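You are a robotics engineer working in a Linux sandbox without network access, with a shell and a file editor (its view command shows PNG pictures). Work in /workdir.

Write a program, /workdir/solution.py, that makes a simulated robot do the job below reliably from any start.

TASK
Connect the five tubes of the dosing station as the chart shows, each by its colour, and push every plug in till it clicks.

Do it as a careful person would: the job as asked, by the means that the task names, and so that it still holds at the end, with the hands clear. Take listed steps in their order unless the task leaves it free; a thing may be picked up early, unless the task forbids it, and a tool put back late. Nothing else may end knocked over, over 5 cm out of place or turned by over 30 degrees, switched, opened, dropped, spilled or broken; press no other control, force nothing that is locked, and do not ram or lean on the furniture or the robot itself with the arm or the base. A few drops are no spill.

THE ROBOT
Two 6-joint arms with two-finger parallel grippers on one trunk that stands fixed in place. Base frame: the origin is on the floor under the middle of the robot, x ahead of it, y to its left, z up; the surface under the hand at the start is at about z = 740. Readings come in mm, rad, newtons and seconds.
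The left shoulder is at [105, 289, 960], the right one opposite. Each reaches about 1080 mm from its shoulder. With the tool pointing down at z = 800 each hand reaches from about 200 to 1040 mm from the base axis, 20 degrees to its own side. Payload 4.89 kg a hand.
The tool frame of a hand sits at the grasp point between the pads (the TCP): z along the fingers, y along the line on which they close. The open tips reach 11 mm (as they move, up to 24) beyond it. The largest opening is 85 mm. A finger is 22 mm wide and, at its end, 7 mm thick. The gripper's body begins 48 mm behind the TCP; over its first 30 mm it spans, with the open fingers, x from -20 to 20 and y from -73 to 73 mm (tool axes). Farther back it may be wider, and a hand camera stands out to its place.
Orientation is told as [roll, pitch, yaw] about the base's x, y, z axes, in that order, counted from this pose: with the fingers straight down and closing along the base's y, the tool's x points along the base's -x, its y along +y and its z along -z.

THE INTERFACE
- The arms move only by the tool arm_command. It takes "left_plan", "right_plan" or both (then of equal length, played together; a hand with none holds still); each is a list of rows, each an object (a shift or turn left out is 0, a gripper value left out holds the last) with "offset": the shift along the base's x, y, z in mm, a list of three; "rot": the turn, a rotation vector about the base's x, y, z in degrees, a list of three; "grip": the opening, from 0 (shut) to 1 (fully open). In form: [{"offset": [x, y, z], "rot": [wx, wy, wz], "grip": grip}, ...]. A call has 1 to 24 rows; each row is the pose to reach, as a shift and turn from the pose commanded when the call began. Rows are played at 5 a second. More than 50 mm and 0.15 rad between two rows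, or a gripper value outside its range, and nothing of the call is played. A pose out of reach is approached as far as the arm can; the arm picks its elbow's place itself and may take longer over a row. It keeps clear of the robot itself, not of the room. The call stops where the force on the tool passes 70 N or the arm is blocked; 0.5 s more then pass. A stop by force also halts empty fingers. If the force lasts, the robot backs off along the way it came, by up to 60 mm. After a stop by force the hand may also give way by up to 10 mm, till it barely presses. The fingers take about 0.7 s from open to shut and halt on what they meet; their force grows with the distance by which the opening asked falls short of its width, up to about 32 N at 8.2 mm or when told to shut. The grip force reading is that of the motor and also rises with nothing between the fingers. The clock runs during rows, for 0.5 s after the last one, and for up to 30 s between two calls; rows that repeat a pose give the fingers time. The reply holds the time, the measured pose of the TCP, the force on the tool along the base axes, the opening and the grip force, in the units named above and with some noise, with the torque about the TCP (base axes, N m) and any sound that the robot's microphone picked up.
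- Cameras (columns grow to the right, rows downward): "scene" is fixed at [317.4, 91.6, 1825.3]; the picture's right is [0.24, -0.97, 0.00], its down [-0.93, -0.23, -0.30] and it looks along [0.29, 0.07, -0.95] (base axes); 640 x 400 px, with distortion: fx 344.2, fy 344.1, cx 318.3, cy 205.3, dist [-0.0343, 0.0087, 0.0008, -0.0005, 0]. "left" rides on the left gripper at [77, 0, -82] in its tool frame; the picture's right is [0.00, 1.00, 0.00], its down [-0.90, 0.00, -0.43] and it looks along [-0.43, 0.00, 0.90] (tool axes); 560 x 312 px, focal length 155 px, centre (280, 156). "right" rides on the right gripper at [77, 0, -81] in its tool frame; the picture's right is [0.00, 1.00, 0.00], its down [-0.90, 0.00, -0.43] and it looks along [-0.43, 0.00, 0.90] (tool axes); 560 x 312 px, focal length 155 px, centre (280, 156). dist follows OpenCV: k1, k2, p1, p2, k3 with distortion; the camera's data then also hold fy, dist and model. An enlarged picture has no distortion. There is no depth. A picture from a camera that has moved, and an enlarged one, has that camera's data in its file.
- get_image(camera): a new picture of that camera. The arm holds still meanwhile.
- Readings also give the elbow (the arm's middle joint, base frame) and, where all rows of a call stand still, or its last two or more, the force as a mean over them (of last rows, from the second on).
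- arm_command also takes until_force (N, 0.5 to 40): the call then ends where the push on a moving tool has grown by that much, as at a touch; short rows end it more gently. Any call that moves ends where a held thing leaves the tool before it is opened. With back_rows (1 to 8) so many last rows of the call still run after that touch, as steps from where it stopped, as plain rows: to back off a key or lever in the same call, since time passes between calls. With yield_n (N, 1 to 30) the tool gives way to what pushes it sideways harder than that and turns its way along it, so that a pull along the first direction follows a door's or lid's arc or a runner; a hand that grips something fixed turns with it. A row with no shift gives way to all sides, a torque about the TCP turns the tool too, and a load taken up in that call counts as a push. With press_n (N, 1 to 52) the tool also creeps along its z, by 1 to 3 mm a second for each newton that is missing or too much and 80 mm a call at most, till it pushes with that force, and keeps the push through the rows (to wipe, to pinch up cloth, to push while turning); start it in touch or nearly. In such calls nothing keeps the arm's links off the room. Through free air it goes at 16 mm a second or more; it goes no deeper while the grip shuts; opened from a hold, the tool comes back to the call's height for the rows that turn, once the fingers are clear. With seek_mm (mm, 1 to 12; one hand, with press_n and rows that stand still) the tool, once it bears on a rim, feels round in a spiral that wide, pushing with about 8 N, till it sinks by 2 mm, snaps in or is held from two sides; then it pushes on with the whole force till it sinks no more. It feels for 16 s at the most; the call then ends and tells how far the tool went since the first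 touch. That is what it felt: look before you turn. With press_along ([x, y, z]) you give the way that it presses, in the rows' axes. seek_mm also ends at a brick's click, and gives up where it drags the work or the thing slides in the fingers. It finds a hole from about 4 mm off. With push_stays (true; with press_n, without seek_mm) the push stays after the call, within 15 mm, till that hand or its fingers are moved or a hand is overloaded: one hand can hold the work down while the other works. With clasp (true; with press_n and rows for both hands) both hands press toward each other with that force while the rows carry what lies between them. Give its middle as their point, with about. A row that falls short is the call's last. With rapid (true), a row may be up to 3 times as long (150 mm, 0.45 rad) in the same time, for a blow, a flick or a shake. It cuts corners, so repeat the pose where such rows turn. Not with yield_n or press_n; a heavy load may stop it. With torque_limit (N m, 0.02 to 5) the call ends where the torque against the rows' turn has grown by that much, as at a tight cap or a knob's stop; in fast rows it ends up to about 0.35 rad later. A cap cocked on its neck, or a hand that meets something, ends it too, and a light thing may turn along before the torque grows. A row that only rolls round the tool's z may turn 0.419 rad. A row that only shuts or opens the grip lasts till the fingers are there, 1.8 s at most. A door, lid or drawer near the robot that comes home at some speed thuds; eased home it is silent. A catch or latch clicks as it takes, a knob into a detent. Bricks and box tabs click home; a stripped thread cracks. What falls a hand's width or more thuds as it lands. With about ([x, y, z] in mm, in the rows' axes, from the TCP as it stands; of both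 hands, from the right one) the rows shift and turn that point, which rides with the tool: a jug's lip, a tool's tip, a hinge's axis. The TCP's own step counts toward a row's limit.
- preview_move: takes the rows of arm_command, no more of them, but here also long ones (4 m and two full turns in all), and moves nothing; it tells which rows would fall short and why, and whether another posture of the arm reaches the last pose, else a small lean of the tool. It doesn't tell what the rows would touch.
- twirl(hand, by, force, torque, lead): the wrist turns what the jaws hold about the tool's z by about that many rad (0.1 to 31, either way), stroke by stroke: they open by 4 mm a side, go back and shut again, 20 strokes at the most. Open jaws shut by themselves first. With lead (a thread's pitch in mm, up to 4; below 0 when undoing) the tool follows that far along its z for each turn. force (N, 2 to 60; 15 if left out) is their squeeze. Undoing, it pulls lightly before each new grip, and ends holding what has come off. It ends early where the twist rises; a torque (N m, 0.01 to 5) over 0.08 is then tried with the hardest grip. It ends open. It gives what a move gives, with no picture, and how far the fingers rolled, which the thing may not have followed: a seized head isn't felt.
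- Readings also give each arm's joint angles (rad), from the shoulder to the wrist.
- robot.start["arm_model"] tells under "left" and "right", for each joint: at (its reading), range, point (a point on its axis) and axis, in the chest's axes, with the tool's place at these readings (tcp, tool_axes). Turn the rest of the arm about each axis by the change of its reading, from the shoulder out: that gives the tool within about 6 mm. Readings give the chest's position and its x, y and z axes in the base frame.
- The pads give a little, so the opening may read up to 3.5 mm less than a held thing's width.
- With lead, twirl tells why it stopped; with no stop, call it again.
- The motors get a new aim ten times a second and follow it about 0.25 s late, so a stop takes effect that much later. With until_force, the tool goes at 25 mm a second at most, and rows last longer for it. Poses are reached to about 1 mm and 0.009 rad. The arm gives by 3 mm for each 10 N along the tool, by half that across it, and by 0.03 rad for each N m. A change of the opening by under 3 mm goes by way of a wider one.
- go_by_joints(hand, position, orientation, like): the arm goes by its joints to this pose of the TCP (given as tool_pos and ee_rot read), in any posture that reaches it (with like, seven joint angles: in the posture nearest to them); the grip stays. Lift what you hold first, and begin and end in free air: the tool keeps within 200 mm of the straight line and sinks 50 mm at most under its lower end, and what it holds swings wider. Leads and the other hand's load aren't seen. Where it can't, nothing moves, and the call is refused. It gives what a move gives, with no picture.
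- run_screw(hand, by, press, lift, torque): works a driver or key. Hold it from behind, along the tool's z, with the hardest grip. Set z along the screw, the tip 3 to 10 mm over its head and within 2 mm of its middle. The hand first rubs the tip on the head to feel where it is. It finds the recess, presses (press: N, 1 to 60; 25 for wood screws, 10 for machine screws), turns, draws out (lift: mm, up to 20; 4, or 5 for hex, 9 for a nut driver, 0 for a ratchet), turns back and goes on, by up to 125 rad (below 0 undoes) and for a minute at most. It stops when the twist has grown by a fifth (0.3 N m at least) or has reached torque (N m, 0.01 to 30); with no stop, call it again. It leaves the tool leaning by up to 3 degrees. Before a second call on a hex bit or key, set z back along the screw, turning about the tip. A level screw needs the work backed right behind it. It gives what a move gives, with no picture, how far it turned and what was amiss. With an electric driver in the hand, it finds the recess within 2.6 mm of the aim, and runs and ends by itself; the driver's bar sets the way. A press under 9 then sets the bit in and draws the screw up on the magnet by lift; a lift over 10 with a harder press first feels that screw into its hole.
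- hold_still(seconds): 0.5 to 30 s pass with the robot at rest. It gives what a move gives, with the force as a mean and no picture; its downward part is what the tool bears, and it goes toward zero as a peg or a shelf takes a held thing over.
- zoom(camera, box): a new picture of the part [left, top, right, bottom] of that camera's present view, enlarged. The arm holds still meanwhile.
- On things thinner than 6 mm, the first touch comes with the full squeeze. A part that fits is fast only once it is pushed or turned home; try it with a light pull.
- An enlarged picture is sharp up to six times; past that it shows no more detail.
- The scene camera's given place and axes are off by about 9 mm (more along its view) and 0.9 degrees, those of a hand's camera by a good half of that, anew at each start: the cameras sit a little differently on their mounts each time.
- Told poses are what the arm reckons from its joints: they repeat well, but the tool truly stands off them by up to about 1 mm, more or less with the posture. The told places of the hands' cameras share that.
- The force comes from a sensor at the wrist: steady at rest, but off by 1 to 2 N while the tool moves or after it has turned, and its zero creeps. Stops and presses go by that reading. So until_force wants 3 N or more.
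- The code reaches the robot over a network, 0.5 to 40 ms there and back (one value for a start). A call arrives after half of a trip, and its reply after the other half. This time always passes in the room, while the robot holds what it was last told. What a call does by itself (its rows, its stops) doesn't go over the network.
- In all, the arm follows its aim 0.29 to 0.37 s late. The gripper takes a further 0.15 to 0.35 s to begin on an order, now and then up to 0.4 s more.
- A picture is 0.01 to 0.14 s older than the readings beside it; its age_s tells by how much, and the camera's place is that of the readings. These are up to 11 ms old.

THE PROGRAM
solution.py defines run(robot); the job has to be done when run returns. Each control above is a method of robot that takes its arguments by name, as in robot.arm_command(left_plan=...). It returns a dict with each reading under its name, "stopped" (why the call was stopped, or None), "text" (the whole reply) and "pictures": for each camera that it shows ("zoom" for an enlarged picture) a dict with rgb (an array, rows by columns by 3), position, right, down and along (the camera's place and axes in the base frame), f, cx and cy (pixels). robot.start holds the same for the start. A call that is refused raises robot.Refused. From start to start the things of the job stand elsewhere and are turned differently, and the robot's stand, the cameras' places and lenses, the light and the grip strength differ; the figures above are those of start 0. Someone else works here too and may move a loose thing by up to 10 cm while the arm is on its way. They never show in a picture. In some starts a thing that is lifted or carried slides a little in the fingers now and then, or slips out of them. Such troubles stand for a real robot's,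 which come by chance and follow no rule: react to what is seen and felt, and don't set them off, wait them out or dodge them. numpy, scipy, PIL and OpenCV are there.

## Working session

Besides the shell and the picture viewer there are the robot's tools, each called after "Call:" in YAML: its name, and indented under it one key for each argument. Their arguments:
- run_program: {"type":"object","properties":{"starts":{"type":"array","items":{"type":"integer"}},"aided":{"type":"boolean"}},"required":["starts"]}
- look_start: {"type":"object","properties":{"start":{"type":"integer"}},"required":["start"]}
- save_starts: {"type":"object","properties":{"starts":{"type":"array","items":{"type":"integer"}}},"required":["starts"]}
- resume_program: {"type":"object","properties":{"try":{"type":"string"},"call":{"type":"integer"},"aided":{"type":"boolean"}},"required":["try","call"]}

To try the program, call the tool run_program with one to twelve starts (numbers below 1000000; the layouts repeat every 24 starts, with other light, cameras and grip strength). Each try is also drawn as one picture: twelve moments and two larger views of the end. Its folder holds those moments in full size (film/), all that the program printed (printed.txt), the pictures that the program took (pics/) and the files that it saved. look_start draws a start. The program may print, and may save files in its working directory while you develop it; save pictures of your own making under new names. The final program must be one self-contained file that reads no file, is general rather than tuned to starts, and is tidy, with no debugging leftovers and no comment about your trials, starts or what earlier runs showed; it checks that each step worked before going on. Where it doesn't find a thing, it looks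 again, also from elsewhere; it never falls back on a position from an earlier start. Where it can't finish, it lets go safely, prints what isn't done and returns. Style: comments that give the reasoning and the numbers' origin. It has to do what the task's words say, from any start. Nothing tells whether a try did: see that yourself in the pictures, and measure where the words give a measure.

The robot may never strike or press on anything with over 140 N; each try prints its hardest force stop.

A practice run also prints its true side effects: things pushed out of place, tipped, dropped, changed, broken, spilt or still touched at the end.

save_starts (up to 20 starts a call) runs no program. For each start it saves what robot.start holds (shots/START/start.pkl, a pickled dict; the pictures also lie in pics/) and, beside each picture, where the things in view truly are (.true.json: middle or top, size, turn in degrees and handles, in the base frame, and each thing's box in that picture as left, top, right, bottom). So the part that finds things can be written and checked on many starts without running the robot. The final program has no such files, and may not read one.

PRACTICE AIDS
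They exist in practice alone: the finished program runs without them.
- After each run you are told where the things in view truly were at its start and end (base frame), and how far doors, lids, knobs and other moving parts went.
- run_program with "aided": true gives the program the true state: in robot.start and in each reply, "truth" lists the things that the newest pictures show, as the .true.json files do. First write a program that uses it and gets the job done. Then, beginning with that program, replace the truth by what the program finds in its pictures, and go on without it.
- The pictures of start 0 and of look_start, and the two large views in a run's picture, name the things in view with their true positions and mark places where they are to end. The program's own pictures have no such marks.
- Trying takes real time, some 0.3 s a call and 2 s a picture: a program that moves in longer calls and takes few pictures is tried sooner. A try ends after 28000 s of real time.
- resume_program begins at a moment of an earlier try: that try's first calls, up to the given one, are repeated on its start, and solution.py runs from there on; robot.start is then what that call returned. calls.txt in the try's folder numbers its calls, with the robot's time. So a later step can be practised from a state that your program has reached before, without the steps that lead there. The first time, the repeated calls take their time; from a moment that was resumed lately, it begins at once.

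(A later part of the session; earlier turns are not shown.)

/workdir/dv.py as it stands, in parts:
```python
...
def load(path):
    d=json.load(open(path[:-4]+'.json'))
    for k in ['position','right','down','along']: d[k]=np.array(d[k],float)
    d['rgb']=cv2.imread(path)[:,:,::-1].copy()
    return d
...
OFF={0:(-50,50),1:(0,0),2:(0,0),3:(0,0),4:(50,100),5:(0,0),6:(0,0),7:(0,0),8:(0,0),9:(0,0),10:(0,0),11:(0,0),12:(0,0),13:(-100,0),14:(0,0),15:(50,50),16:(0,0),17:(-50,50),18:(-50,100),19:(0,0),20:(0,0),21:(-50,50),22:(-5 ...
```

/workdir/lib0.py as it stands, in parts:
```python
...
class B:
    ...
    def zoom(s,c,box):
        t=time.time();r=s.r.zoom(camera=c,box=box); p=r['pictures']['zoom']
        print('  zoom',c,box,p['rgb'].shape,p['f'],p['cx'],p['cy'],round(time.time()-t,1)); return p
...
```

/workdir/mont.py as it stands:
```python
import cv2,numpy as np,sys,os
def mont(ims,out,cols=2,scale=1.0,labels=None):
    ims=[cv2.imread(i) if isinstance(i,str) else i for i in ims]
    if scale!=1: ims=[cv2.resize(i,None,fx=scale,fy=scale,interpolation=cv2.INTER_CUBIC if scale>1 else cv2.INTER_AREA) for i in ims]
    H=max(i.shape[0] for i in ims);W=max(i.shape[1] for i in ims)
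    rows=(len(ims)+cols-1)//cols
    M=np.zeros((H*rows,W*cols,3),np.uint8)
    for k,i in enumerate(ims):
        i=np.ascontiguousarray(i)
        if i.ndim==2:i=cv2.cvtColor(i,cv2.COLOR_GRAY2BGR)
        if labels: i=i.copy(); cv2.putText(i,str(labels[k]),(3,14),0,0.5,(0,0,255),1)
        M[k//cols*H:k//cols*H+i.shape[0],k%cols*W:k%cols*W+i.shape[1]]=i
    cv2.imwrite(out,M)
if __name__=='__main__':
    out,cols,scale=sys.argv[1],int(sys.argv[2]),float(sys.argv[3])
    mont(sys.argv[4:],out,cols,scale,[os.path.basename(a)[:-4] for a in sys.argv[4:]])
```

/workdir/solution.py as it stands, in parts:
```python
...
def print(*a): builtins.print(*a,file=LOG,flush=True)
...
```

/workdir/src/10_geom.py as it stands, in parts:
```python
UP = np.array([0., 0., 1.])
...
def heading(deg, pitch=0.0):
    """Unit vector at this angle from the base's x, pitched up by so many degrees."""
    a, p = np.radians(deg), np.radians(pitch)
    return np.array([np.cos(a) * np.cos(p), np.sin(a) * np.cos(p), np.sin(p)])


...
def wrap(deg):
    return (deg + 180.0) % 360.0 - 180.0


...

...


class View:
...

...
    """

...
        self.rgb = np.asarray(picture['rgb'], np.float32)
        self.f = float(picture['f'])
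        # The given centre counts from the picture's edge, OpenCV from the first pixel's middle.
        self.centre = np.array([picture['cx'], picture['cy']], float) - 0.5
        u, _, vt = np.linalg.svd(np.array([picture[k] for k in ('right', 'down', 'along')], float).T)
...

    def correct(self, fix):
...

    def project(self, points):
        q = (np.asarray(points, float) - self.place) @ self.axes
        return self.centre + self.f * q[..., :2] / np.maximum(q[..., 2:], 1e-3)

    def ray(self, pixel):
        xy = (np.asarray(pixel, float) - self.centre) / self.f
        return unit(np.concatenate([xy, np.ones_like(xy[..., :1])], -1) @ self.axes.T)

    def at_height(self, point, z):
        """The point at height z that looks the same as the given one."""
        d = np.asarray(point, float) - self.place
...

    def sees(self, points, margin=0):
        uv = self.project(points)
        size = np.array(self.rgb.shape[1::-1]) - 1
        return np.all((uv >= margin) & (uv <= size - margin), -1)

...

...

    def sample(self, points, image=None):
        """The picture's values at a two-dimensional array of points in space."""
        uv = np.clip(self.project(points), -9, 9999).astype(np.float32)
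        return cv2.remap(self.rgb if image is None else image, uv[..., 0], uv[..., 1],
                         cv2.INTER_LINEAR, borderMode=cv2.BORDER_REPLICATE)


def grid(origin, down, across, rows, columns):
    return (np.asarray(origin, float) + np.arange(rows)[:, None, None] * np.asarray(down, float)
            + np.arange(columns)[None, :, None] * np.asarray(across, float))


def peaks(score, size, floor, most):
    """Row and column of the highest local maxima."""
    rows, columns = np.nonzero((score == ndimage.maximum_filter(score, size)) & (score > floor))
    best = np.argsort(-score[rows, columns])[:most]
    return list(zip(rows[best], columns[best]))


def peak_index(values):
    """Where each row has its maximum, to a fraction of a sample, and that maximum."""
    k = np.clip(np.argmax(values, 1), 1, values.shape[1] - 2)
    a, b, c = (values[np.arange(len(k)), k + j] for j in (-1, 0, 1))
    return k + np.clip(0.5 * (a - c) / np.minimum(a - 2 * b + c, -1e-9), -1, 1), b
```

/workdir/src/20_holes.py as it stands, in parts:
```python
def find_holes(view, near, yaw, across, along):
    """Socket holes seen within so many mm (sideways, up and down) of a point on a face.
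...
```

View /workdir/v/a.png

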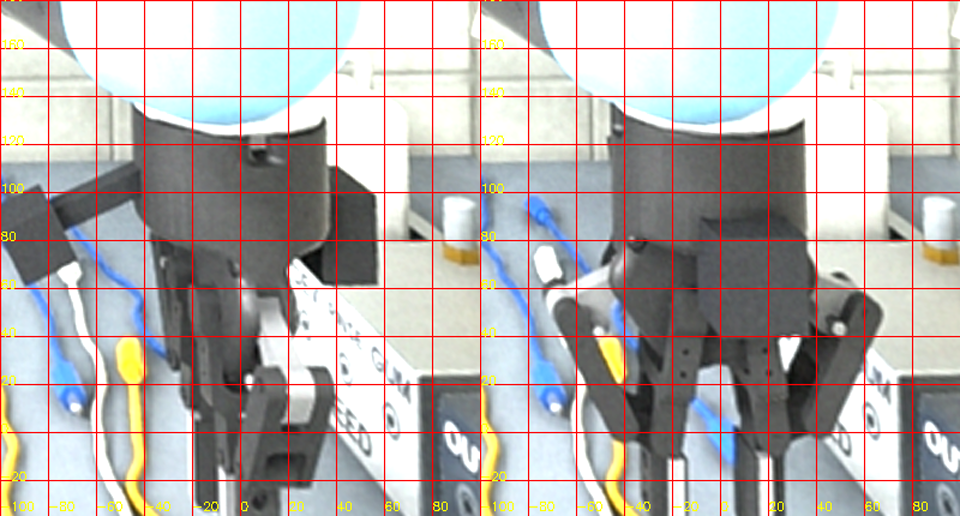

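```bash
cd /workdir
cat > src/00_head.py <<'EOF'
"""Connects the five tubes of the dosing station.

The hand cameras find the station and are calibrated on the sockets of its feed unit. Then one
plug after the other is gripped, carried to its socket and pushed in till it clicks. The table is
looked over anew before each plug, since moving one tube moves others. A plug that the fingers
can't get at is first pulled to a free place by its tube. Lengths are in mm, angles in degrees.
"""
import itertools
from dataclasses import dataclass, field, replace

import cv2
import numpy as np
from scipy import ndimage
from scipy.optimize import least_squares
from scipy.spatial.transform import Rotation

# The station's make. Sizes were measured by triangulation in calibrated pictures.
TABLE_Z = 740.0
SOCKET_Z = TABLE_Z + 50
HOLE_R = 4.2
RING_Z, RING_R = TABLE_Z + 112, 33.0    # the coloured ring on each pump
RING_BACK = 92.0                        # how far the ring's middle lies behind the pump's face
BLOCK, BLOCK_HALF = 40.0, 16.0          # a can's socket sits in a block that stands out from it
# The units from left to right: name, kind, usual place left of the row's middle, width, height,
# and the sockets with their places left of the unit's middle.
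UNITS = (
    ('DEV can', 'can', 345, 95, 221, {'OUT': 0}),
    ('DEV pump', 'pump', 220, 115, 104, {'IN': 30, 'OUT': -30}),
    ('WATER can', 'can', 95, 95, 221, {'OUT': 0}),
    ('FEED', 'feed', -58, 172, 104, {'DEV': 56, 'RINSE': 0, 'GUM': -56}),
    ('GUM pump', 'pump', -221, 115, 104, {'OUT': 30, 'IN': -30}),
    ('GUM can', 'can', -345, 95, 221, {'OUT': 0}),
)
# The chart on the wall: a tube's colour, its left socket and its right socket.
BLUE, WHITE, YELLOW = COLOURS = range(3)
COLOUR_NAMES = ('blue', 'white', 'yellow')
CHART = (
    (BLUE, 'DEV can OUT', 'DEV pump IN'),
    (BLUE, 'DEV pump OUT', 'FEED DEV'),
    (WHITE, 'WATER can OUT', 'FEED RINSE'),
    (YELLOW, 'FEED GUM', 'GUM pump OUT'),
    (YELLOW, 'GUM pump IN', 'GUM can OUT'),
)

# A plug is a six-sided body with a nozzle in front and a boot behind. Places along it count from
# the body's middle.
BODY_HALF, BODY_R, NOZZLE_END, BOOT_END = 15.0, 9.4, 30.0, 26.0
PLUG_Z = TABLE_Z + 8.1                  # the axis of a plug that lies on one of its flats
TUBE_R, TUBE_LENGTH = 3.1, 335.0        # the length from boot to boot
EOF
cat > src/30_table.py <<'EOF'
def ramp(values, low, high):
    return np.clip((values - low) / (high - low), 0, 1)


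def colour_shares(relative):
    """How blue, white and yellow each pixel is, from its colour divided by the table's.

    Dividing takes out the camera's cast and brightness. Against the table, the log of blue over
    red is about 1.1 for blue tubes and -1.7 for yellow ones; white ones are 1.5 times as bright.
    """
    q = np.log(np.maximum(relative, 0.02))
    blueness = q[..., 2] - q[..., 0]
    return np.stack([ramp(blueness, 0.25, 0.7), ramp(np.minimum(q[..., 0], q[..., 2]), 0.08, 0.3),
                     ramp(-blueness, 0.5, 1.1)], -1).astype(np.float32)


@dataclass
class Plug:
    colour: int
    middle: np.ndarray
    yaw: float
    pitch: float = 0.0
    roll: float = 0.0
    score: float = 0.0
    socket: str = None      # set for a plug that is seated

    @property
    def axis(self):
        return heading(self.yaw, self.pitch)

    def at(self, along):
        return self.middle + self.axis * along


@dataclass
class Tube:
    """A tube's middle line in steps of TRACE_STEP from its first plug; the last may be unseen."""
    colour: int
    path: np.ndarray
    plugs: list
    cost: float
    cover: float = field(default=0.0)   # about how many other tubes lie across it

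    def reversed(self):
        return replace(self, path=self.path[::-1], plugs=self.plugs[::-1])


class TableMap:
    """The table from above at 1 mm a cell, from pictures taken at one place."""

    def __init__(self, views, station, low, high):
        self.eye = views[0]
        self.origin = np.array([low[0], low[1], PLUG_Z])
        rows, columns = np.ceil(np.subtract(high, low)).astype(int)
        points = grid(self.origin, [1, 0, 0], [0, 1, 0], rows, columns)
        self.bare = station.on_table(self.eye.at_height(points, TABLE_Z), 3).astype(np.uint8)
        for corners in station.box_corners():
            hull = cv2.convexHull(np.round(self.cell(corners)[:, ::-1]).astype(np.int32))
            cv2.fillConvexPoly(self.bare, hull, 0)
        total, weights = np.zeros((rows, columns, 3), np.float32), np.zeros((rows, columns), np.float32)
        for view in views:
            seen = view.sees(points, 1) & view.before_fingers(points)
            weight = cv2.distanceTransform(np.pad(seen, 1).astype(np.uint8), cv2.DIST_L2, 3)[1:-1, 1:-1] ** 2
            total += view.sample(points, view.relative(station)) * weight[..., None]
            weights += weight
        self.known = (self.bare > 0) & (weights > 0)
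        self.relative = total / np.maximum(weights, 1e-6)[..., None]
        self.relative[~self.known] = 1
        self.relative /= self.shading()[..., None]
        self.shares = colour_shares(self.relative) * self.known[..., None]
        self.filled = cv2.GaussianBlur(self.shares.max(2), (0, 0), 0.8) > 0.5

    def shading(self):
        """The table's own brightness from place to place; tubes are too thin to change a median."""
        small = self.relative[::4, ::4, 1].copy()
        nearest = ndimage.distance_transform_edt(~self.known[::4, ::4], return_distances=False, return_indices=True)
        small = cv2.GaussianBlur(ndimage.median_filter(small[tuple(nearest)], 25, mode='reflect'), (0, 0), 3)
        return cv2.resize(np.clip(small, 0.75, 1.4), self.known.shape[::-1])

    def cell(self, points):
        return (self.eye.at_height(points, PLUG_Z) - self.origin)[..., :2]

    def read(self, layer, points, outside=0):
        cells = np.moveaxis(self.cell(points), -1, 0)
        return ndimage.map_coordinates(np.asarray(layer, np.float32), cells, order=1, cval=outside)

    def find_plugs(self, colour):
        """Loose plugs of a colour: a filled oblong with a tube at one end and none at the other."""
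        own = self.shares[..., colour]
        # Where another colour lies on top, this one may well be beneath.
        maybe = np.maximum(own, 0.75 * np.delete(self.shares, colour, 2).max(2))
        along, across = np.mgrid[-36:37, -16:17].reshape(2, -1)
        side = np.abs(across)
        parts = {'body': (np.abs(along) <= 13) & (side <= 7),
                 'boot': (along <= -17) & (side <= np.where(along < -26, 1, 3)),
                 'front': (along >= 20) & (along <= 28) & (side <= 8),
                 'shoulders': (along <= -21) & (along >= -28) & (side >= 7) & (side <= 9),
                 'left': (np.abs(along) <= 14) & (across >= 13),
                 'right': (np.abs(along) <= 14) & (across <= -13)}

        def rate(poses):
            cos, sin = np.cos(np.radians(poses[:, 2:])), np.sin(np.radians(poses[:, 2:]))
            rows, columns = poses[:, :1] + along * cos - across * sin, poses[:, 1:2] + along * sin + across * cos
            is_own, may_be = (cv2.remap(layer, columns.astype(np.float32), rows.astype(np.float32), cv2.INTER_LINEAR)
                              for layer in (own, maybe))
            mean = {name: is_own[:, part].mean(1) for name, part in parts.items()}
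            body = 0.7 * may_be[:, parts['body']].mean(1) + 0.3 * mean['body']
            return (2 * body - 1 + 0.4 * (may_be[:, parts['boot']].mean(1) - 1) - 0.7 * mean['front']
                    - 0.3 * mean['shoulders'] - 0.2 * (mean['left'] + mean['right']))

        found = []
        coarse = np.array(list(itertools.product(range(-9, 10, 3), range(-9, 10, 3), range(0, 360, 15))), float)
        fine = np.array(list(itertools.product((-1, 0, 1), (-1, 0, 1), (-3, 0, 3))), float)
        # Blurred like this, a plug comes to 0.9 and a single tube to 0.45.
        for cell in peaks(cv2.GaussianBlur(own, (0, 0), 5), 13, 0.52, 24):
            poses = coarse + [*cell, 0]
            for scale in (1.5, 1.5, 1, 1, 0.5, 0.5, 0):
                scores = rate(poses)
                poses = poses[np.argmax(scores)] + fine * scale
            found.append(Plug(colour, self.origin + [*poses[0, :2], 0], wrap(poses[0, 2]), score=scores.max()))
        plugs = []
        for plug in sorted(found, key=lambda p: -p.score):
            if plug.score > 0.35 and all(np.linalg.norm(plug.middle - p.middle) > 15 for p in plugs):
                plugs.append(plug)
        return plugs

    def ridge(self, colour):
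        """1 on the middle line of a tube of this colour, less where one may be hidden."""
        own, other = (cv2.GaussianBlur(layer, (0, 0), 1.8)
                      for layer in (self.shares[..., colour], np.delete(self.shares, colour, 2).max(2)))
        return np.where(self.known, np.clip(own / 0.9 + 0.6 * other, 0, 1), 0.3).astype(np.float32)

    def trace(self, start, ends, ridge):
        """Follows the tube from a plug by a beam search over smooth lines.

        Gives the best Tube to each of the other plugs that a line reaches, by its index, and under
        None the best one that ends unseen.
        """
        turns = np.radians([-16, -9, -4, 0, 4, 9, 16])
        offsets = np.array(list(itertools.product((-2, 0, 2), np.radians([-10, 0, 10]))))
        place = start.at(-BOOT_END) + offsets[:, :1] * heading(start.yaw + 90)
        course, cost = np.radians(start.yaw + 180) + offsets[:, 1], 0.1 * np.count_nonzero(offsets, 1)
        history, best = [(place, None)], {}

        def offer(key, total, index):
            if key not in best or total < best[key][0]:
                best[key] = total, len(history) - 1, index

        for step in range(1, int((TUBE_LENGTH + 50) / TRACE_STEP)):
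            length = step * TRACE_STEP
            parent = np.repeat(np.arange(len(cost)), len(turns))
            turn = np.tile(turns, len(cost))
            course = course[parent] + turn
            place = place[parent] + TRACE_STEP * np.stack([np.cos(course), np.sin(course), 0 * course], 1)
            # From a socket the tube sinks to the table over about 240 mm.
            sunk = ramp(length, 0, 240 if start.socket else 40)
            place[:, 2] = start.middle[2] + (TABLE_Z + TUBE_R + 1 - start.middle[2]) * sunk ** 2 * (3 - 2 * sunk)
            cost = cost[parent] + 2 * (1 - self.read(ridge, place, 0.3)) + 0.5 * (turn / turns[-1]) ** 2
            order = np.argsort(cost)
            order = order[cost[order] < cost[order[0]] + 30]
            bins = (np.round(place[order, 0] / 2.5) * 1e7 + np.round(place[order, 1] / 2.5) * 1e3
                    + np.round(course[order] % (2 * np.pi) / 0.12))
            keep = order[np.sort(np.unique(bins, return_index=True)[1])[:3000]]
            place, course, cost = place[keep], course[keep], cost[keep]
            history.append((place, parent[keep]))
            # The tubes' known length tells the right pairing where two of a colour cross.
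            misfit = ((length - TUBE_LENGTH) / 12) ** 2
            for key, end in enumerate(ends):
                gap = np.linalg.norm((place - end.at(-BOOT_END))[:, :2], axis=1)
                near = np.flatnonzero((gap < 6) & (np.cos(course - np.radians(end.yaw)) > 0.75))
                if end is not start and not end.socket and len(near):
                    total = cost[near] + 0.2 * gap[near] + misfit
                    offer(key, total.min(), near[np.argmin(total)])
            if length <= TUBE_LENGTH:
                # A line may end early where it leaves what is seen, as over the table's edge.
                rest = (TUBE_LENGTH - length) / TRACE_STEP
                unseen = (self.read(self.known, place) < 0.5) & (length > 60)
                total = cost + rest * np.where(unseen, 0.4, 1.2)
                offer(None, total.min(), np.argmin(total))
        tubes = {}
        for key, (total, step, index) in best.items():
            path = []
            for places, parents in history[step::-1]:
                path.append(places[index])
                index = None if parents is None else parents[index]
            tubes[key] = Tube(start.colour, np.array(path[::-1]), [start, None if key is None else ends[key]], total)
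        return tubes

    def find_tubes(self, colour, count, seated):
        """The likeliest set of so many tubes of a colour; seated are the plugs of half-done ones."""
        ends = seated + self.find_plugs(colour)[:2 * count + 2]
        ridge = self.ridge(colour)
        options = []
        for first, start in enumerate(ends):
            for last, tube in self.trace(start, ends, ridge).items():
                doubt = sum(30 if plug is None else 25 * (1 - plug.score) for plug in tube.plugs)
                options.append((tube.cost + doubt, {first, last} - {None}, tube))
        best, least = [], np.inf
        for number in range(count + 1):
            for chosen in itertools.combinations(options, number):
                used = [index for _, indices, _ in chosen for index in indices]
                # Two lines along one tube would explain it twice.
                twice = sum(share_of_path(a[2], b[2]) for a, b in itertools.combinations(chosen, 2))
                total = sum(option[0] for option in chosen) + 90 * (count - number) + 80 * twice
                if len(used) == len(set(used)) and set(range(len(seated))) <= set(used) and total < least:
                    best, least = [option[2] for option in chosen], total
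        return best

    def count_cover(self, tubes):
        """Notes for each tube how many others lie on it; for equal colours that can't be seen."""
        for tube in tubes:
            line = np.vstack([[plug.at(u) for u in (-20, -10, 0, 10)] for plug in tube.plugs if plug] + [tube.path])
            for colour in COLOURS:
                if colour != tube.colour:
                    hidden = self.read(self.shares[..., colour] - self.shares[..., tube.colour], line)
                    tube.cover += float(hidden.max() > 0.6)
            tube.cover += sum(0.5 for other in tubes if other is not tube and other.colour == tube.colour
                              and gaps_between(tube.path, other.path).min() < 4.5)

    def without(self, tube):
        """What else than this tube and its plugs fills the map."""
        own = np.zeros(self.filled.shape, np.uint8)

        def draw(points, width):
            cv2.polylines(own, [np.round(self.cell(points)[:, ::-1]).astype(np.int32)], False, 1, width)

        draw(tube.path, 11)
        for plug in filter(None, tube.plugs):
            draw(np.array([plug.at(-BOOT_END), plug.at(NOZZLE_END)]), 13)
            draw(np.array([plug.at(-BODY_HALF), plug.at(BODY_HALF)]), 24)
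        return ndimage.binary_opening(self.filled & (own == 0), np.ones((2, 2)))


def gaps_between(points, others):
    """Each point's distance in plan from the nearest of the others."""
    return np.linalg.norm(points[:, None, :2] - others[None, :, :2], axis=2).min(1)


def share_of_path(tube, other):
    return max(np.mean(gaps_between(a.path, b.path) < 3) for a, b in ((tube, other), (other, tube)))
EOF
cat >> src/00_head.py <<'EOF'
TRACE_STEP = 5.0

# The hands, in the tool's axes. The camera's mount is as given, less the error found at each start.
FINGER_TIP, FINGER_HALF, FINGER_THICK = 24.0, 11.0, 7.0
CAMERA_PLACE = np.array([77.2, 0.0, -81.7])
CAMERA_AXES = np.array([[0, 1, 0], [-0.9026, 0, -0.4305], [-0.4305, 0, 0.9026]]).T
CAMERA_F, CAMERA_SIZE = 155.1, np.array([560.0, 312.0])
EOF
python3 - <<'EOF'
s=open('src/10_geom.py').read()
a=s.index('class View:'); b=s.index('    def project(self')
s=s[:a]+'''class View:
    """A hand camera's picture; fix is the mount's error (turn and shift in the camera's axes).

    The camera's place is reckoned from the TCP's reading, so that what is seen and where the
    fingers go share the arm's own error.
    """

    def __init__(self, picture, tcp, fix):
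        self.rgb = np.asarray(picture['rgb'], np.float32)
        self.f = float(picture['f'])
        # The given centre counts from the picture's edge, OpenCV from the first pixel's middle.
        self.centre = np.array([picture['cx'], picture['cy']], float) - 0.5
        u, _, vt = np.linalg.svd(np.array([picture[k] for k in ('right', 'down', 'along')], float).T)
        self.tcp, self.tool = np.array(tcp, float), u @ vt @ CAMERA_AXES.T
        self.correct(fix)

    def correct(self, fix):
        self.place, self.axes = camera_pose(self.tcp, self.tool, fix)

'''+s[b:]
s=s.replace('''class View:''','''def camera_pose(tcp, tool, fix):
    axes = tool @ CAMERA_AXES
    return tcp + tool @ CAMERA_PLACE + axes @ fix[3:], axes @ Rotation.from_rotvec(fix[:3]).as_matrix()


class View:''')
s=s.replace('''        return self.place + d * (z - self.place[2]) / d[..., 2:]
''','''        return self.place + d * (z - self.place[2]) / np.minimum(d[..., 2:], -1e-3)
''')
s=s.replace('''    def sample(self''','''    def before_fingers(self, points):
        """The fingers fill the picture's lower part; what lies above their tips is never hidden."""
        tip = self.tcp + self.tool @ [FINGER_HALF, 0, FINGER_TIP]
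        return self.project(points)[..., 1] < self.project(tip)[1]

    def relative(self, station):
        """The picture divided by the table's colour in it."""
        rows, columns = np.mgrid[0:self.rgb.shape[0]:4, 0:self.rgb.shape[1]:4]
        points = self.at_height(self.place + self.ray(np.stack([columns, rows], -1)), TABLE_Z)
        table = station.on_table(points, 5) & (points[..., 0] < station.face_x()) & self.before_fingers(points)
        pixels = self.rgb[rows, columns] + 8
        return (self.rgb + 8) / np.median(pixels[table] if table.sum() > 50 else pixels.reshape(-1, 3), 0)

    def sample(self''')
open('src/10_geom.py','w').write(s)
EOF
cat > src/25_station.py <<'EOF'
@dataclass
class Unit:
    """A can, a pump or the feed unit. All stand loose; place is the middle of the sockets' face."""
    name: str
    kind: str
    width: float
    height: float
    sockets: dict
    place: np.ndarray
    yaw: float = 0.0

    @property
    def axes(self):
        return np.array([heading(self.yaw), heading(self.yaw + 90), UP]).T

    def point(self, back, left, z):
        return self.place + self.axes @ [back, left, z - SOCKET_Z]

    def boxes(self):
        """Middle and half size of the boxes that it fills; all units are 160 mm deep."""
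        front = BLOCK if self.kind == 'can' else 0.0
        boxes = [(self.point((front + 160) / 2, 0, TABLE_Z + self.height / 2),
                  np.array([160 - front, self.width, self.height]) / 2)]
        if self.kind == 'can':
            boxes.append((self.point(BLOCK / 2, 0, SOCKET_Z), np.array([BLOCK / 2, BLOCK_HALF, BLOCK_HALF])))
        return boxes


class Station:
    """The units, the table's edges and the wall that runs along the table's left edge."""

    def __init__(self, middle):
        self.units = {name: Unit(name, kind, width, height, sockets, np.array([middle[0], middle[1] + left, SOCKET_Z]))
                      for name, kind, left, width, height, sockets in UNITS}
        # By the station's make; measure_edges() puts in what is seen.
        self.front, self.left, self.right = middle[0] - 320, middle[1] + 465, middle[1] - 435

    def unit_of(self, socket):
        return self.units[socket.rsplit(' ', 1)[0]]

    def hole(self, socket):
        name, port = socket.rsplit(' ', 1)
        return self.units[name].point(0, self.units[name].sockets[port], SOCKET_Z)

    def seated_plug(self, socket, colour):
        yaw = self.unit_of(socket).yaw
        return Plug(colour, self.hole(socket) - heading(yaw) * BODY_HALF, yaw, score=1.0, socket=socket)

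    def face_x(self):
        return float(np.median([unit.place[0] for unit in self.units.values()]))

    def on_table(self, points, margin):
        x, y = points[..., 0], points[..., 1]
        return ((x > self.front + margin) & (x < self.face_x() + 70)
                & (y > self.right + margin) & (y < self.left - margin))

    def box_corners(self):
        signs = np.array(list(itertools.product((-1, 1), repeat=3)))
        return [middle + signs * (half + 1.5) @ unit.axes.T
                for unit in self.units.values() for middle, half in unit.boxes()]

    def distance(self, points):
        """Each point's distance from the nearest unit or from the wall, below 0 inside them."""
        nearest = self.left + 5 - points[..., 1]
        for unit in self.units.values():
            for middle, half in unit.boxes():
                over = np.abs((points - middle) @ unit.axes) - half
                nearest = np.minimum(nearest, np.linalg.norm(np.maximum(over, 0), axis=-1) + np.minimum(over.max(-1), 0))
        return nearest

    def measure_edges(self, views):
        """Takes each edge of the table where its colour ends, within 70 mm of the expected place."""
        middle = (self.left + self.right) / 2
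        strips = {'front': ([self.front + 70, middle - 300], [-1, 0, 0], [0, 3, 0], 200),
                  'left': ([self.front + 60, self.left - 70], [0, 1, 0], [2, 0, 0], 100),
                  'right': ([self.front + 60, self.right + 70], [0, -1, 0], [2, 0, 0], 100)}
        for name, (start, outward, along, count) in strips.items():
            points = grid([*start, TABLE_Z], outward, along, 140, count)
            colours = np.full((*points.shape[:2], 3), np.nan)
            for view in views:
                seen = view.sees(points, 1) & view.before_fingers(points)
                colours[seen] = np.log(view.sample(points, view.relative(self)))[seen]
            rows = np.flatnonzero(np.isfinite(colours[..., 0]).sum(1) > count / 4)
            if len(rows) > 30:
                profile = np.nanmedian(colours[rows], 1)
                # The table is bluish grey; floor, wall and the table's wooden rim are all warmer.
                warming = ndimage.gaussian_filter1d(profile[:, 0] - profile[:, 2], 2, order=1, mode='nearest')
                if warming.max() > 0.012:
                    first = np.argmax(warming > 0.5 * warming.max())
                    row = rows[first + np.argmax(warming[first:first + 6])]
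                    setattr(self, name, float(points[row, 0, 0 if name == 'front' else 1]))


def find_pump_rings(view):
    """The middle of the row of sockets from the blue and the yellow ring on the pumps, or None."""
    step = 3.0
    points = grid([view.place[0] + 100, view.place[1] - 550, RING_Z], [step, 0, 0], [0, step, 0], 180, 370)
    colours = view.sample(points) + 8
    seen = view.sees(points, 1)
    shares = colour_shares(colours / np.median(colours[seen], 0)) * seen[..., None]
    y, x = np.mgrid[-16:17, -16:17] * step
    r, quarter = np.hypot(x, y), (x > 0) * 2 + (y > 0)

    def rings(layer):
        def mean_over(mask):
            return cv2.filter2D(layer, -1, (mask / mask.sum()).astype(np.float32))
        score = np.min([mean_over((np.abs(r - RING_R) < 5) & (quarter == k)) for k in range(4)], 0) - mean_over(r < 15)
        return [(score[at], points[at]) for at in peaks(score, 11, 0.12, 4)]

    apart = UNITS[1][2] - UNITS[4][2]
    pairs = [(a[0] + b[0], a[1], b[1]) for a in rings(shares[..., BLUE]) for b in rings(shares[..., YELLOW])
             if abs(a[1][1] - b[1][1] - apart) < 50 and abs(a[1][0] - b[1][0]) < 120]
    if not pairs:
        return None
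    _, blue, yellow = max(pairs, key=lambda pair: pair[0])
    log('rings', pairs)  #DBG
    # A unit can stand forward of the rail behind the row but not beyond it.
    return np.array([max(blue[0], yellow[0]) - RING_BACK, (blue[1] + yellow[1]) / 2])


def can_yaw(can, views):
    """The turn at which the edges of a can's socket block and of its foot fit the pictures best."""
    top, foot, half = SOCKET_Z + BLOCK_HALF, TABLE_Z + 3, BLOCK_HALF
    edges = [((1.5, -12, top - 0.5), (1.5, 12, top - 0.5), 1.5), ((BLOCK, -12, top), (BLOCK, 12, top), 2),
             ((5, half - 0.5, top), (36, half - 0.5, top), 1), ((5, 0.5 - half, top), (36, 0.5 - half, top), 1),
             ((BLOCK + 2, -36, foot), (BLOCK + 2, 36, foot), 4)]
    yaws = np.arange(-30, 30.1, 0.5)
    votes = np.zeros(len(yaws))
    for view in views:
        colours = np.log(view.rgb + 12)
        for start, end, slack in edges:
            strength = []
            for yaw in yaws:
                a, b = (replace(can, yaw=yaw).point(*p) for p in (start, end))
                normal = unit(np.cross(b - a, a - view.place))
                strip = view.sample(grid(a - normal * (slack + 0.6), normal * 0.3, (b - a) / 23,
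                                         int(2 * (slack + 0.6) / 0.3) + 1, 24), colours)
                # The median along the edge is deaf to a tube that crosses it.
                strength.append(np.linalg.norm(np.median(strip[3:] - strip[:-3], 1), axis=1).max())
            votes += np.array(strength) / (max(strength) + 0.15)
    return float(yaws[np.argmax(ndimage.gaussian_filter1d(votes, 2))])
EOF
cat > src/35_fit.py <<'EOF'
def plug_outline(plug, view):
    """Points on the visible edges of a plug's body: (place along, angle round, distance out).

    Also gives for each the direction of its edge, in the same terms, and whether it borders on the
    background. The boot and the nozzle hide some edges or lie right behind them.
    """
    eye = plug_axes(plug).T @ (view.place - plug.middle)
    corners = np.radians(np.arange(7) * 60.0)
    ring = BODY_R * np.stack([np.zeros(7), np.cos(corners), np.sin(corners)], 1)
    normals = unit(ring[:-1] + ring[1:])
    faces = normals @ eye > BODY_R * 0.866 + 0.06 * np.linalg.norm(eye)
    marks = []
    for k in range(6):
        if faces[k] or faces[k - 1]:
            marks += [(ring[k] + [u, 0, 0], [1.0, 0, 0], faces[k] != faces[k - 1]) for u in (-11, -5.5, 0, 5.5, 11)]
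        for end in (-1, 1):
            cap = end * eye[0] > BODY_HALF + 0.06 * np.linalg.norm(eye)
            if faces[k] or cap:
                edge = ring[k + 1] - ring[k]
                marks += [(ring[k] + edge * part + [end * BODY_HALF, 0, 0], unit(edge), faces[k] != cap)
                          for part in (0.25, 0.5, 0.75)]
    points, directions, outer = (np.array(column) for column in zip(*marks))
    boot = np.array([[-u, 0, 0] for u in np.arange(BODY_HALF, BOOT_END + 12, 2)])
    off_ray = np.linalg.norm(np.cross(boot[None] - eye, unit(points - eye)[:, None]), axis=2)
    keep = ~outer | (off_ray > np.linspace(7.2, 4.2, len(boot))).all(1)
    return points[keep], directions[keep], outer[keep]


def plug_axes(plug):
    return Rotation.from_euler('ZYX', [plug.yaw, -plug.pitch, plug.roll], degrees=True).as_matrix()


def fit_plug(prior, sigmas, starts, views, station):
    """Fits the body's edges to the pictures, from each of the starts; the best fit is returned.

    starts and sigmas hold changes of the prior: along, to the left, up, yaw, pitch and roll. The
    first rounds follow the colour's outline from afar, the last ones all sharp edges near by.
    """
    frame = plug_axes(replace(prior, roll=0.0))
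    layers = []
    for view in views:
        relative = view.relative(station)
        layers.append((colour_shares(relative)[..., prior.colour].copy(), np.sqrt(relative)))

    def changed(x):
        return replace(prior, middle=prior.middle + frame @ x[:3], yaw=prior.yaw + x[3],
                       pitch=prior.pitch + x[4], roll=prior.roll + x[5])

    def edges_near(plug, view, share, colours, reach):
        local, directions, outer = plug_outline(plug, view)
        points, directions = plug.middle + local @ plug_axes(plug).T, directions @ plug_axes(plug).T
        normals = unit(np.cross(directions, points - view.place))
        normals *= np.sign(np.sum(normals * (points - plug.middle), 1))[:, None]
        steps = np.linspace(-reach - 0.6, reach + 0.6, 41)
        lines = [points[:, None] + directions[:, None] * shift + normals[:, None] * steps[:, None] for shift in (-1, 0, 1)]
        pitch = steps[1] - steps[0]
        if reach > 1.5:
            values = -np.mean([view.sample(line, share) for line in lines], 0)
            slope = ndimage.gaussian_filter1d(values, 0.6 / pitch, axis=1, order=1, mode='nearest') / pitch * outer[:, None]
        else:
            values = np.mean([view.sample(line, colours) for line in lines], 0)
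            slope = ndimage.gaussian_filter1d(values, 0.25 / pitch, axis=1, order=1, mode='nearest') / pitch
            slope = np.linalg.norm(slope, axis=2) * 2
        index, height = peak_index(slope * np.exp(-0.5 * (steps / reach) ** 2))
        weight = np.clip(height / 0.25, 0, 1) * view.sees(points, 3) * (index > 1) * (index < 39)
        return local, normals, points + normals * (steps[0] + index * pitch)[:, None], weight

    def misses(x, marks):
        plug = changed(x)
        return np.concatenate([np.sum((plug.middle + local @ plug_axes(plug).T - seen) * normals, 1)
                               for local, normals, seen, _ in marks])

    best = None
    for x in np.array(starts, float):
        for reach in (4, 4, 2.5, 1.6, 1.0, 0.7, 0.7):
            marks = [edges_near(changed(x), view, *layer, reach) for view, layer in zip(views, layers)]
            strength = np.concatenate([mark[3] for mark in marks])
            miss = misses(x, marks)
            slopes = np.stack([misses(x + 0.1 * e, marks) - miss for e in np.eye(6)], 1) / 0.1
            step = np.zeros(6)
            for scale in (1.0, 0.5, 0.25):
                # Neighbouring marks err together, so each counts as if it were good to 0.5 mm.
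                weight = strength / (1 + ((miss + slopes @ step) / (scale * reach)) ** 2) / 0.5 ** 2
                step = np.linalg.solve(slopes.T * weight @ slopes + np.diag(1 / np.square(sigmas)),
                                       -slopes.T * weight @ miss - x / np.square(sigmas))
            x = x + step
        plug = changed(x)
        top = plug.middle + grid([-13, -4, 0], [2, 0, 0], [0, 2, 0], 14, 5) @ frame.T + frame[:, 2] * 8
        filled = np.mean([view.sample(top, layer[0]).mean() for view, layer in zip(views, layers)])
        plug.score = float(np.mean(strength * (np.abs(misses(x, marks)) < 0.35)) * min(1, filled / 0.7))
        merit = plug.score - 0.01 * np.sum((x / sigmas) ** 2)
        if best is None or merit > best[0]:
            best = merit, plug
    return best[1]
EOF
cat > dbg.py <<'EOF'
def draw_map(m, tubes, marks=()):
    im = np.clip(m.relative * 110, 0, 255).astype(np.uint8)[:, :, ::-1].copy()
    def px(p): return np.round(m.cell(np.asarray(p, float))[..., ::-1]).astype(np.int32)
    for t in tubes:
        cv2.polylines(im, [px(t.path)], False, (0, 0, 255), 1)
        for p in t.plugs:
            if p: cv2.arrowedLine(im, tuple(map(int, px(p.at(-15)))), tuple(map(int, px(p.at(30)))), (0, 255, 0) if not p.socket else (255, 0, 255), 1, tipLength=0.2)
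    for a in marks:
        cv2.polylines(im, [px(a)], False, (255, 255, 0), 1)
    return im[::-1, ::-1].copy()


def draw_fit(view, plug, holes=()):
    im = view.rgb.astype(np.uint8)[:, :, ::-1].copy()
    if plug is not None:
        pts, _, outer = plug_outline(plug, view)
        for p, o in zip(view.project(plug.middle + pts @ plug_axes(plug).T), outer):
            cv2.circle(im, tuple(map(int, np.round(p))), 1, (0, 0, 255) if o else (0, 255, 0), -1)
        cv2.drawMarker(im, tuple(map(int, np.round(view.project(plug.at(NOZZLE_END))))), (255, 0, 255), cv2.MARKER_CROSS, 8)
    for h in holes:
        cv2.drawMarker(im, tuple(map(int, np.round(view.project(h)))), (0, 255, 255), cv2.MARKER_TILTED_CROSS, 8)
    return im
EOF
cat > ld.py <<'EOF'
import glob,sys
VERBOSE=False
def log(*a):
    if VERBOSE: print(*a)
def show(*a): pass
for _f in sorted(glob.glob('/workdir/src/*.py'))+['/workdir/dbg.py']:
    exec(compile(open(_f).read(),_f,'exec'))
def mkview(path,fix=np.zeros(6),tcp=None):
    import dv
    p=dv.load(path); A=np.array([p['right'],p['down'],p['along']]).T
    if tcp is None: tcp=p['position']-A@CAMERA_AXES.T@CAMERA_PLACE
    return View(p,tcp,fix)
EOF
cat > t_map.py <<'EOF'
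from dv import *
import ld,time; from ld import *
np.set_printoptions(suppress=True,precision=1,linewidth=170)
FIX=pickle.load(open('fix.pkl','rb')); ims=[]
for s in [0,10,12,15]:
    O=np.array(OFF[s]); D=f'runs/005_start{s}/pics/'
    print(s,'rings',find_pump_rings(mkview(D+'003_left.png',FIX[s,'left']))-O)
    st=Station(O+[740,130]); f=sorted(glob.glob(D+'*zoom.png'))
    for h,ids in [('left',[9,11]),('right',[22])]:
        for i,n in zip(ids,['DEV can','WATER can'] if h=='left' else ['GUM can']):
            v=mkview(f[i],FIX[s,h]); u=st.units[n]
            H=[v.at_height(x,790) for x in find_holes(v,u.place,0,40,30)]
            if H: u.place=H[0]
            print('   ',n,H,can_yaw(u,[v]))
    V=[mkview(n,FIX[s,'left']) for n in f[:3]]
    st.measure_edges(V); print('   edges',st.front-O[0],st.left-O[1],st.right-O[1])
    t=time.time(); m=TableMap(V,st,O+[400,-320],O+[790,610])
    T=sum([m.find_tubes(c,n,[]) for c,n in zip(COLOURS,(2,1,2))],[]); m.count_cover(T)
    print('   time',time.time()-t)
    for t in T: print('   ',t.colour,len(t.path)*5-5,round(t.cost,1),t.cover,[(p.at(2.5)[:2].round().tolist(),round(p.yaw),round(float(p.score),2)) if p else None for p in t.plugs])
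    ims.append(draw_map(m,T))
mont(ims,'v/a.png',2,0.75)
EOF
python3 t_map.py
```

```text
0 rings [742.5 124.1]
    DEV can [array([661.8, 529.9, 790. ])] -2.5
    WATER can [array([690.4, 273.7, 790. ])] 0.0
    GUM can [array([ 660.6, -162. ,  790. ])] -6.0
   edges 420 577.0 -314.0
   time 7.6853296756744385
    0 325 5.3 0.0 [([648.0, 13.0], -94, 0.99), ([656.0, 388.0], 98, 0.59)]
    0 330 3.1 0.0 [([638.0, 202.0], -84, 0.85), ([598.0, 578.0], 96, 0.94)]
    1 330 14.2 0.0 [([544.0, 349.0], 84, 0.99), ([495.0, -28.0], -98, 0.81)]
    2 330 13.0 0.0 [([464.0, 213.0], 86, 0.97), ([430.0, -166.0], -98, 0.96)]
    2 330 12.0 0.0 [([588.0, -204.0], -90, 0.93), ([583.0, 177.0], 92, 0.98)]
10 rings [737.8 125.4]
    DEV can [array([722.6, 475.9, 790. ])] 4.0
    WATER can [array([740.3, 224.1, 790. ])] 0.5
    GUM can [array([ 739., -213.,  790.])] 0.5
   edges 420 580.0 -313.0
   time 5.094823598861694
    0 325 7.8 0.0 [([651.0, -17.0], -82, 0.97), ([590.0, 356.0], 100, 1.0)]
    0 325 3.5 0.0 [([644.0, 477.0], 93, 0.97), ([654.0, 100.0], -90, 0.86)]
    2 330 17.5 0.0 [([531.0, 184.0], 90, 0.95), ([535.0, -198.0], -90, 0.97)]
    2 330 15.8 0.0 [([611.0, -238.0], -87, 0.94), ([590.0, 141.0], 94, 0.94)]
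12 rings [742.6 132.3]
    DEV can [array([726.7, 478.9, 790. ])] -2.0
    WATER can [array([721. , 225.9, 790. ])] 0.0
    GUM can [array([ 739.2, -214.2,  790. ])] 0.0
   edges 420 582.0 -309.0
   time 6.432345628738403
    0 330 4.8 0.0 [([545.0, 437.0], 86, 0.99), ([502.0, 59.0], -96, 1.0)]
    0 330 4.8 0.0 [([717.0, 104.0], -90, 0.48), ([696.0, 480.0], 90, 0.94)]
    1 330 26.5 0.0 [([487.0, -40.0], -93, 0.57), ([509.0, 342.0], 90, 0.84)]
    2 325 9.5 0.0 [([607.0, 177.0], 76, 1.0), ([508.0, -188.0], -108, 0.97)]
    2 325 6.0 0.0 [([674.0, 268.0], 96, 0.99), ([702.0, -107.0], -88, 0.97)]Traceback (most recent call last):
  File "/workdir/t_map.py", line 7, in <module>
    print(s,'rings',find_pump_rings(mkview(D+'003_left.png',FIX[s,'left']))-O)
                    ~~~~~~~~~~~~~~~~~~~~~~~~~~~~~~~~~~~~~~~~~~~~~~~~~~~~~~~^~
TypeError: unsupported operand type(s) for -: 'NoneType' and 'int'
```

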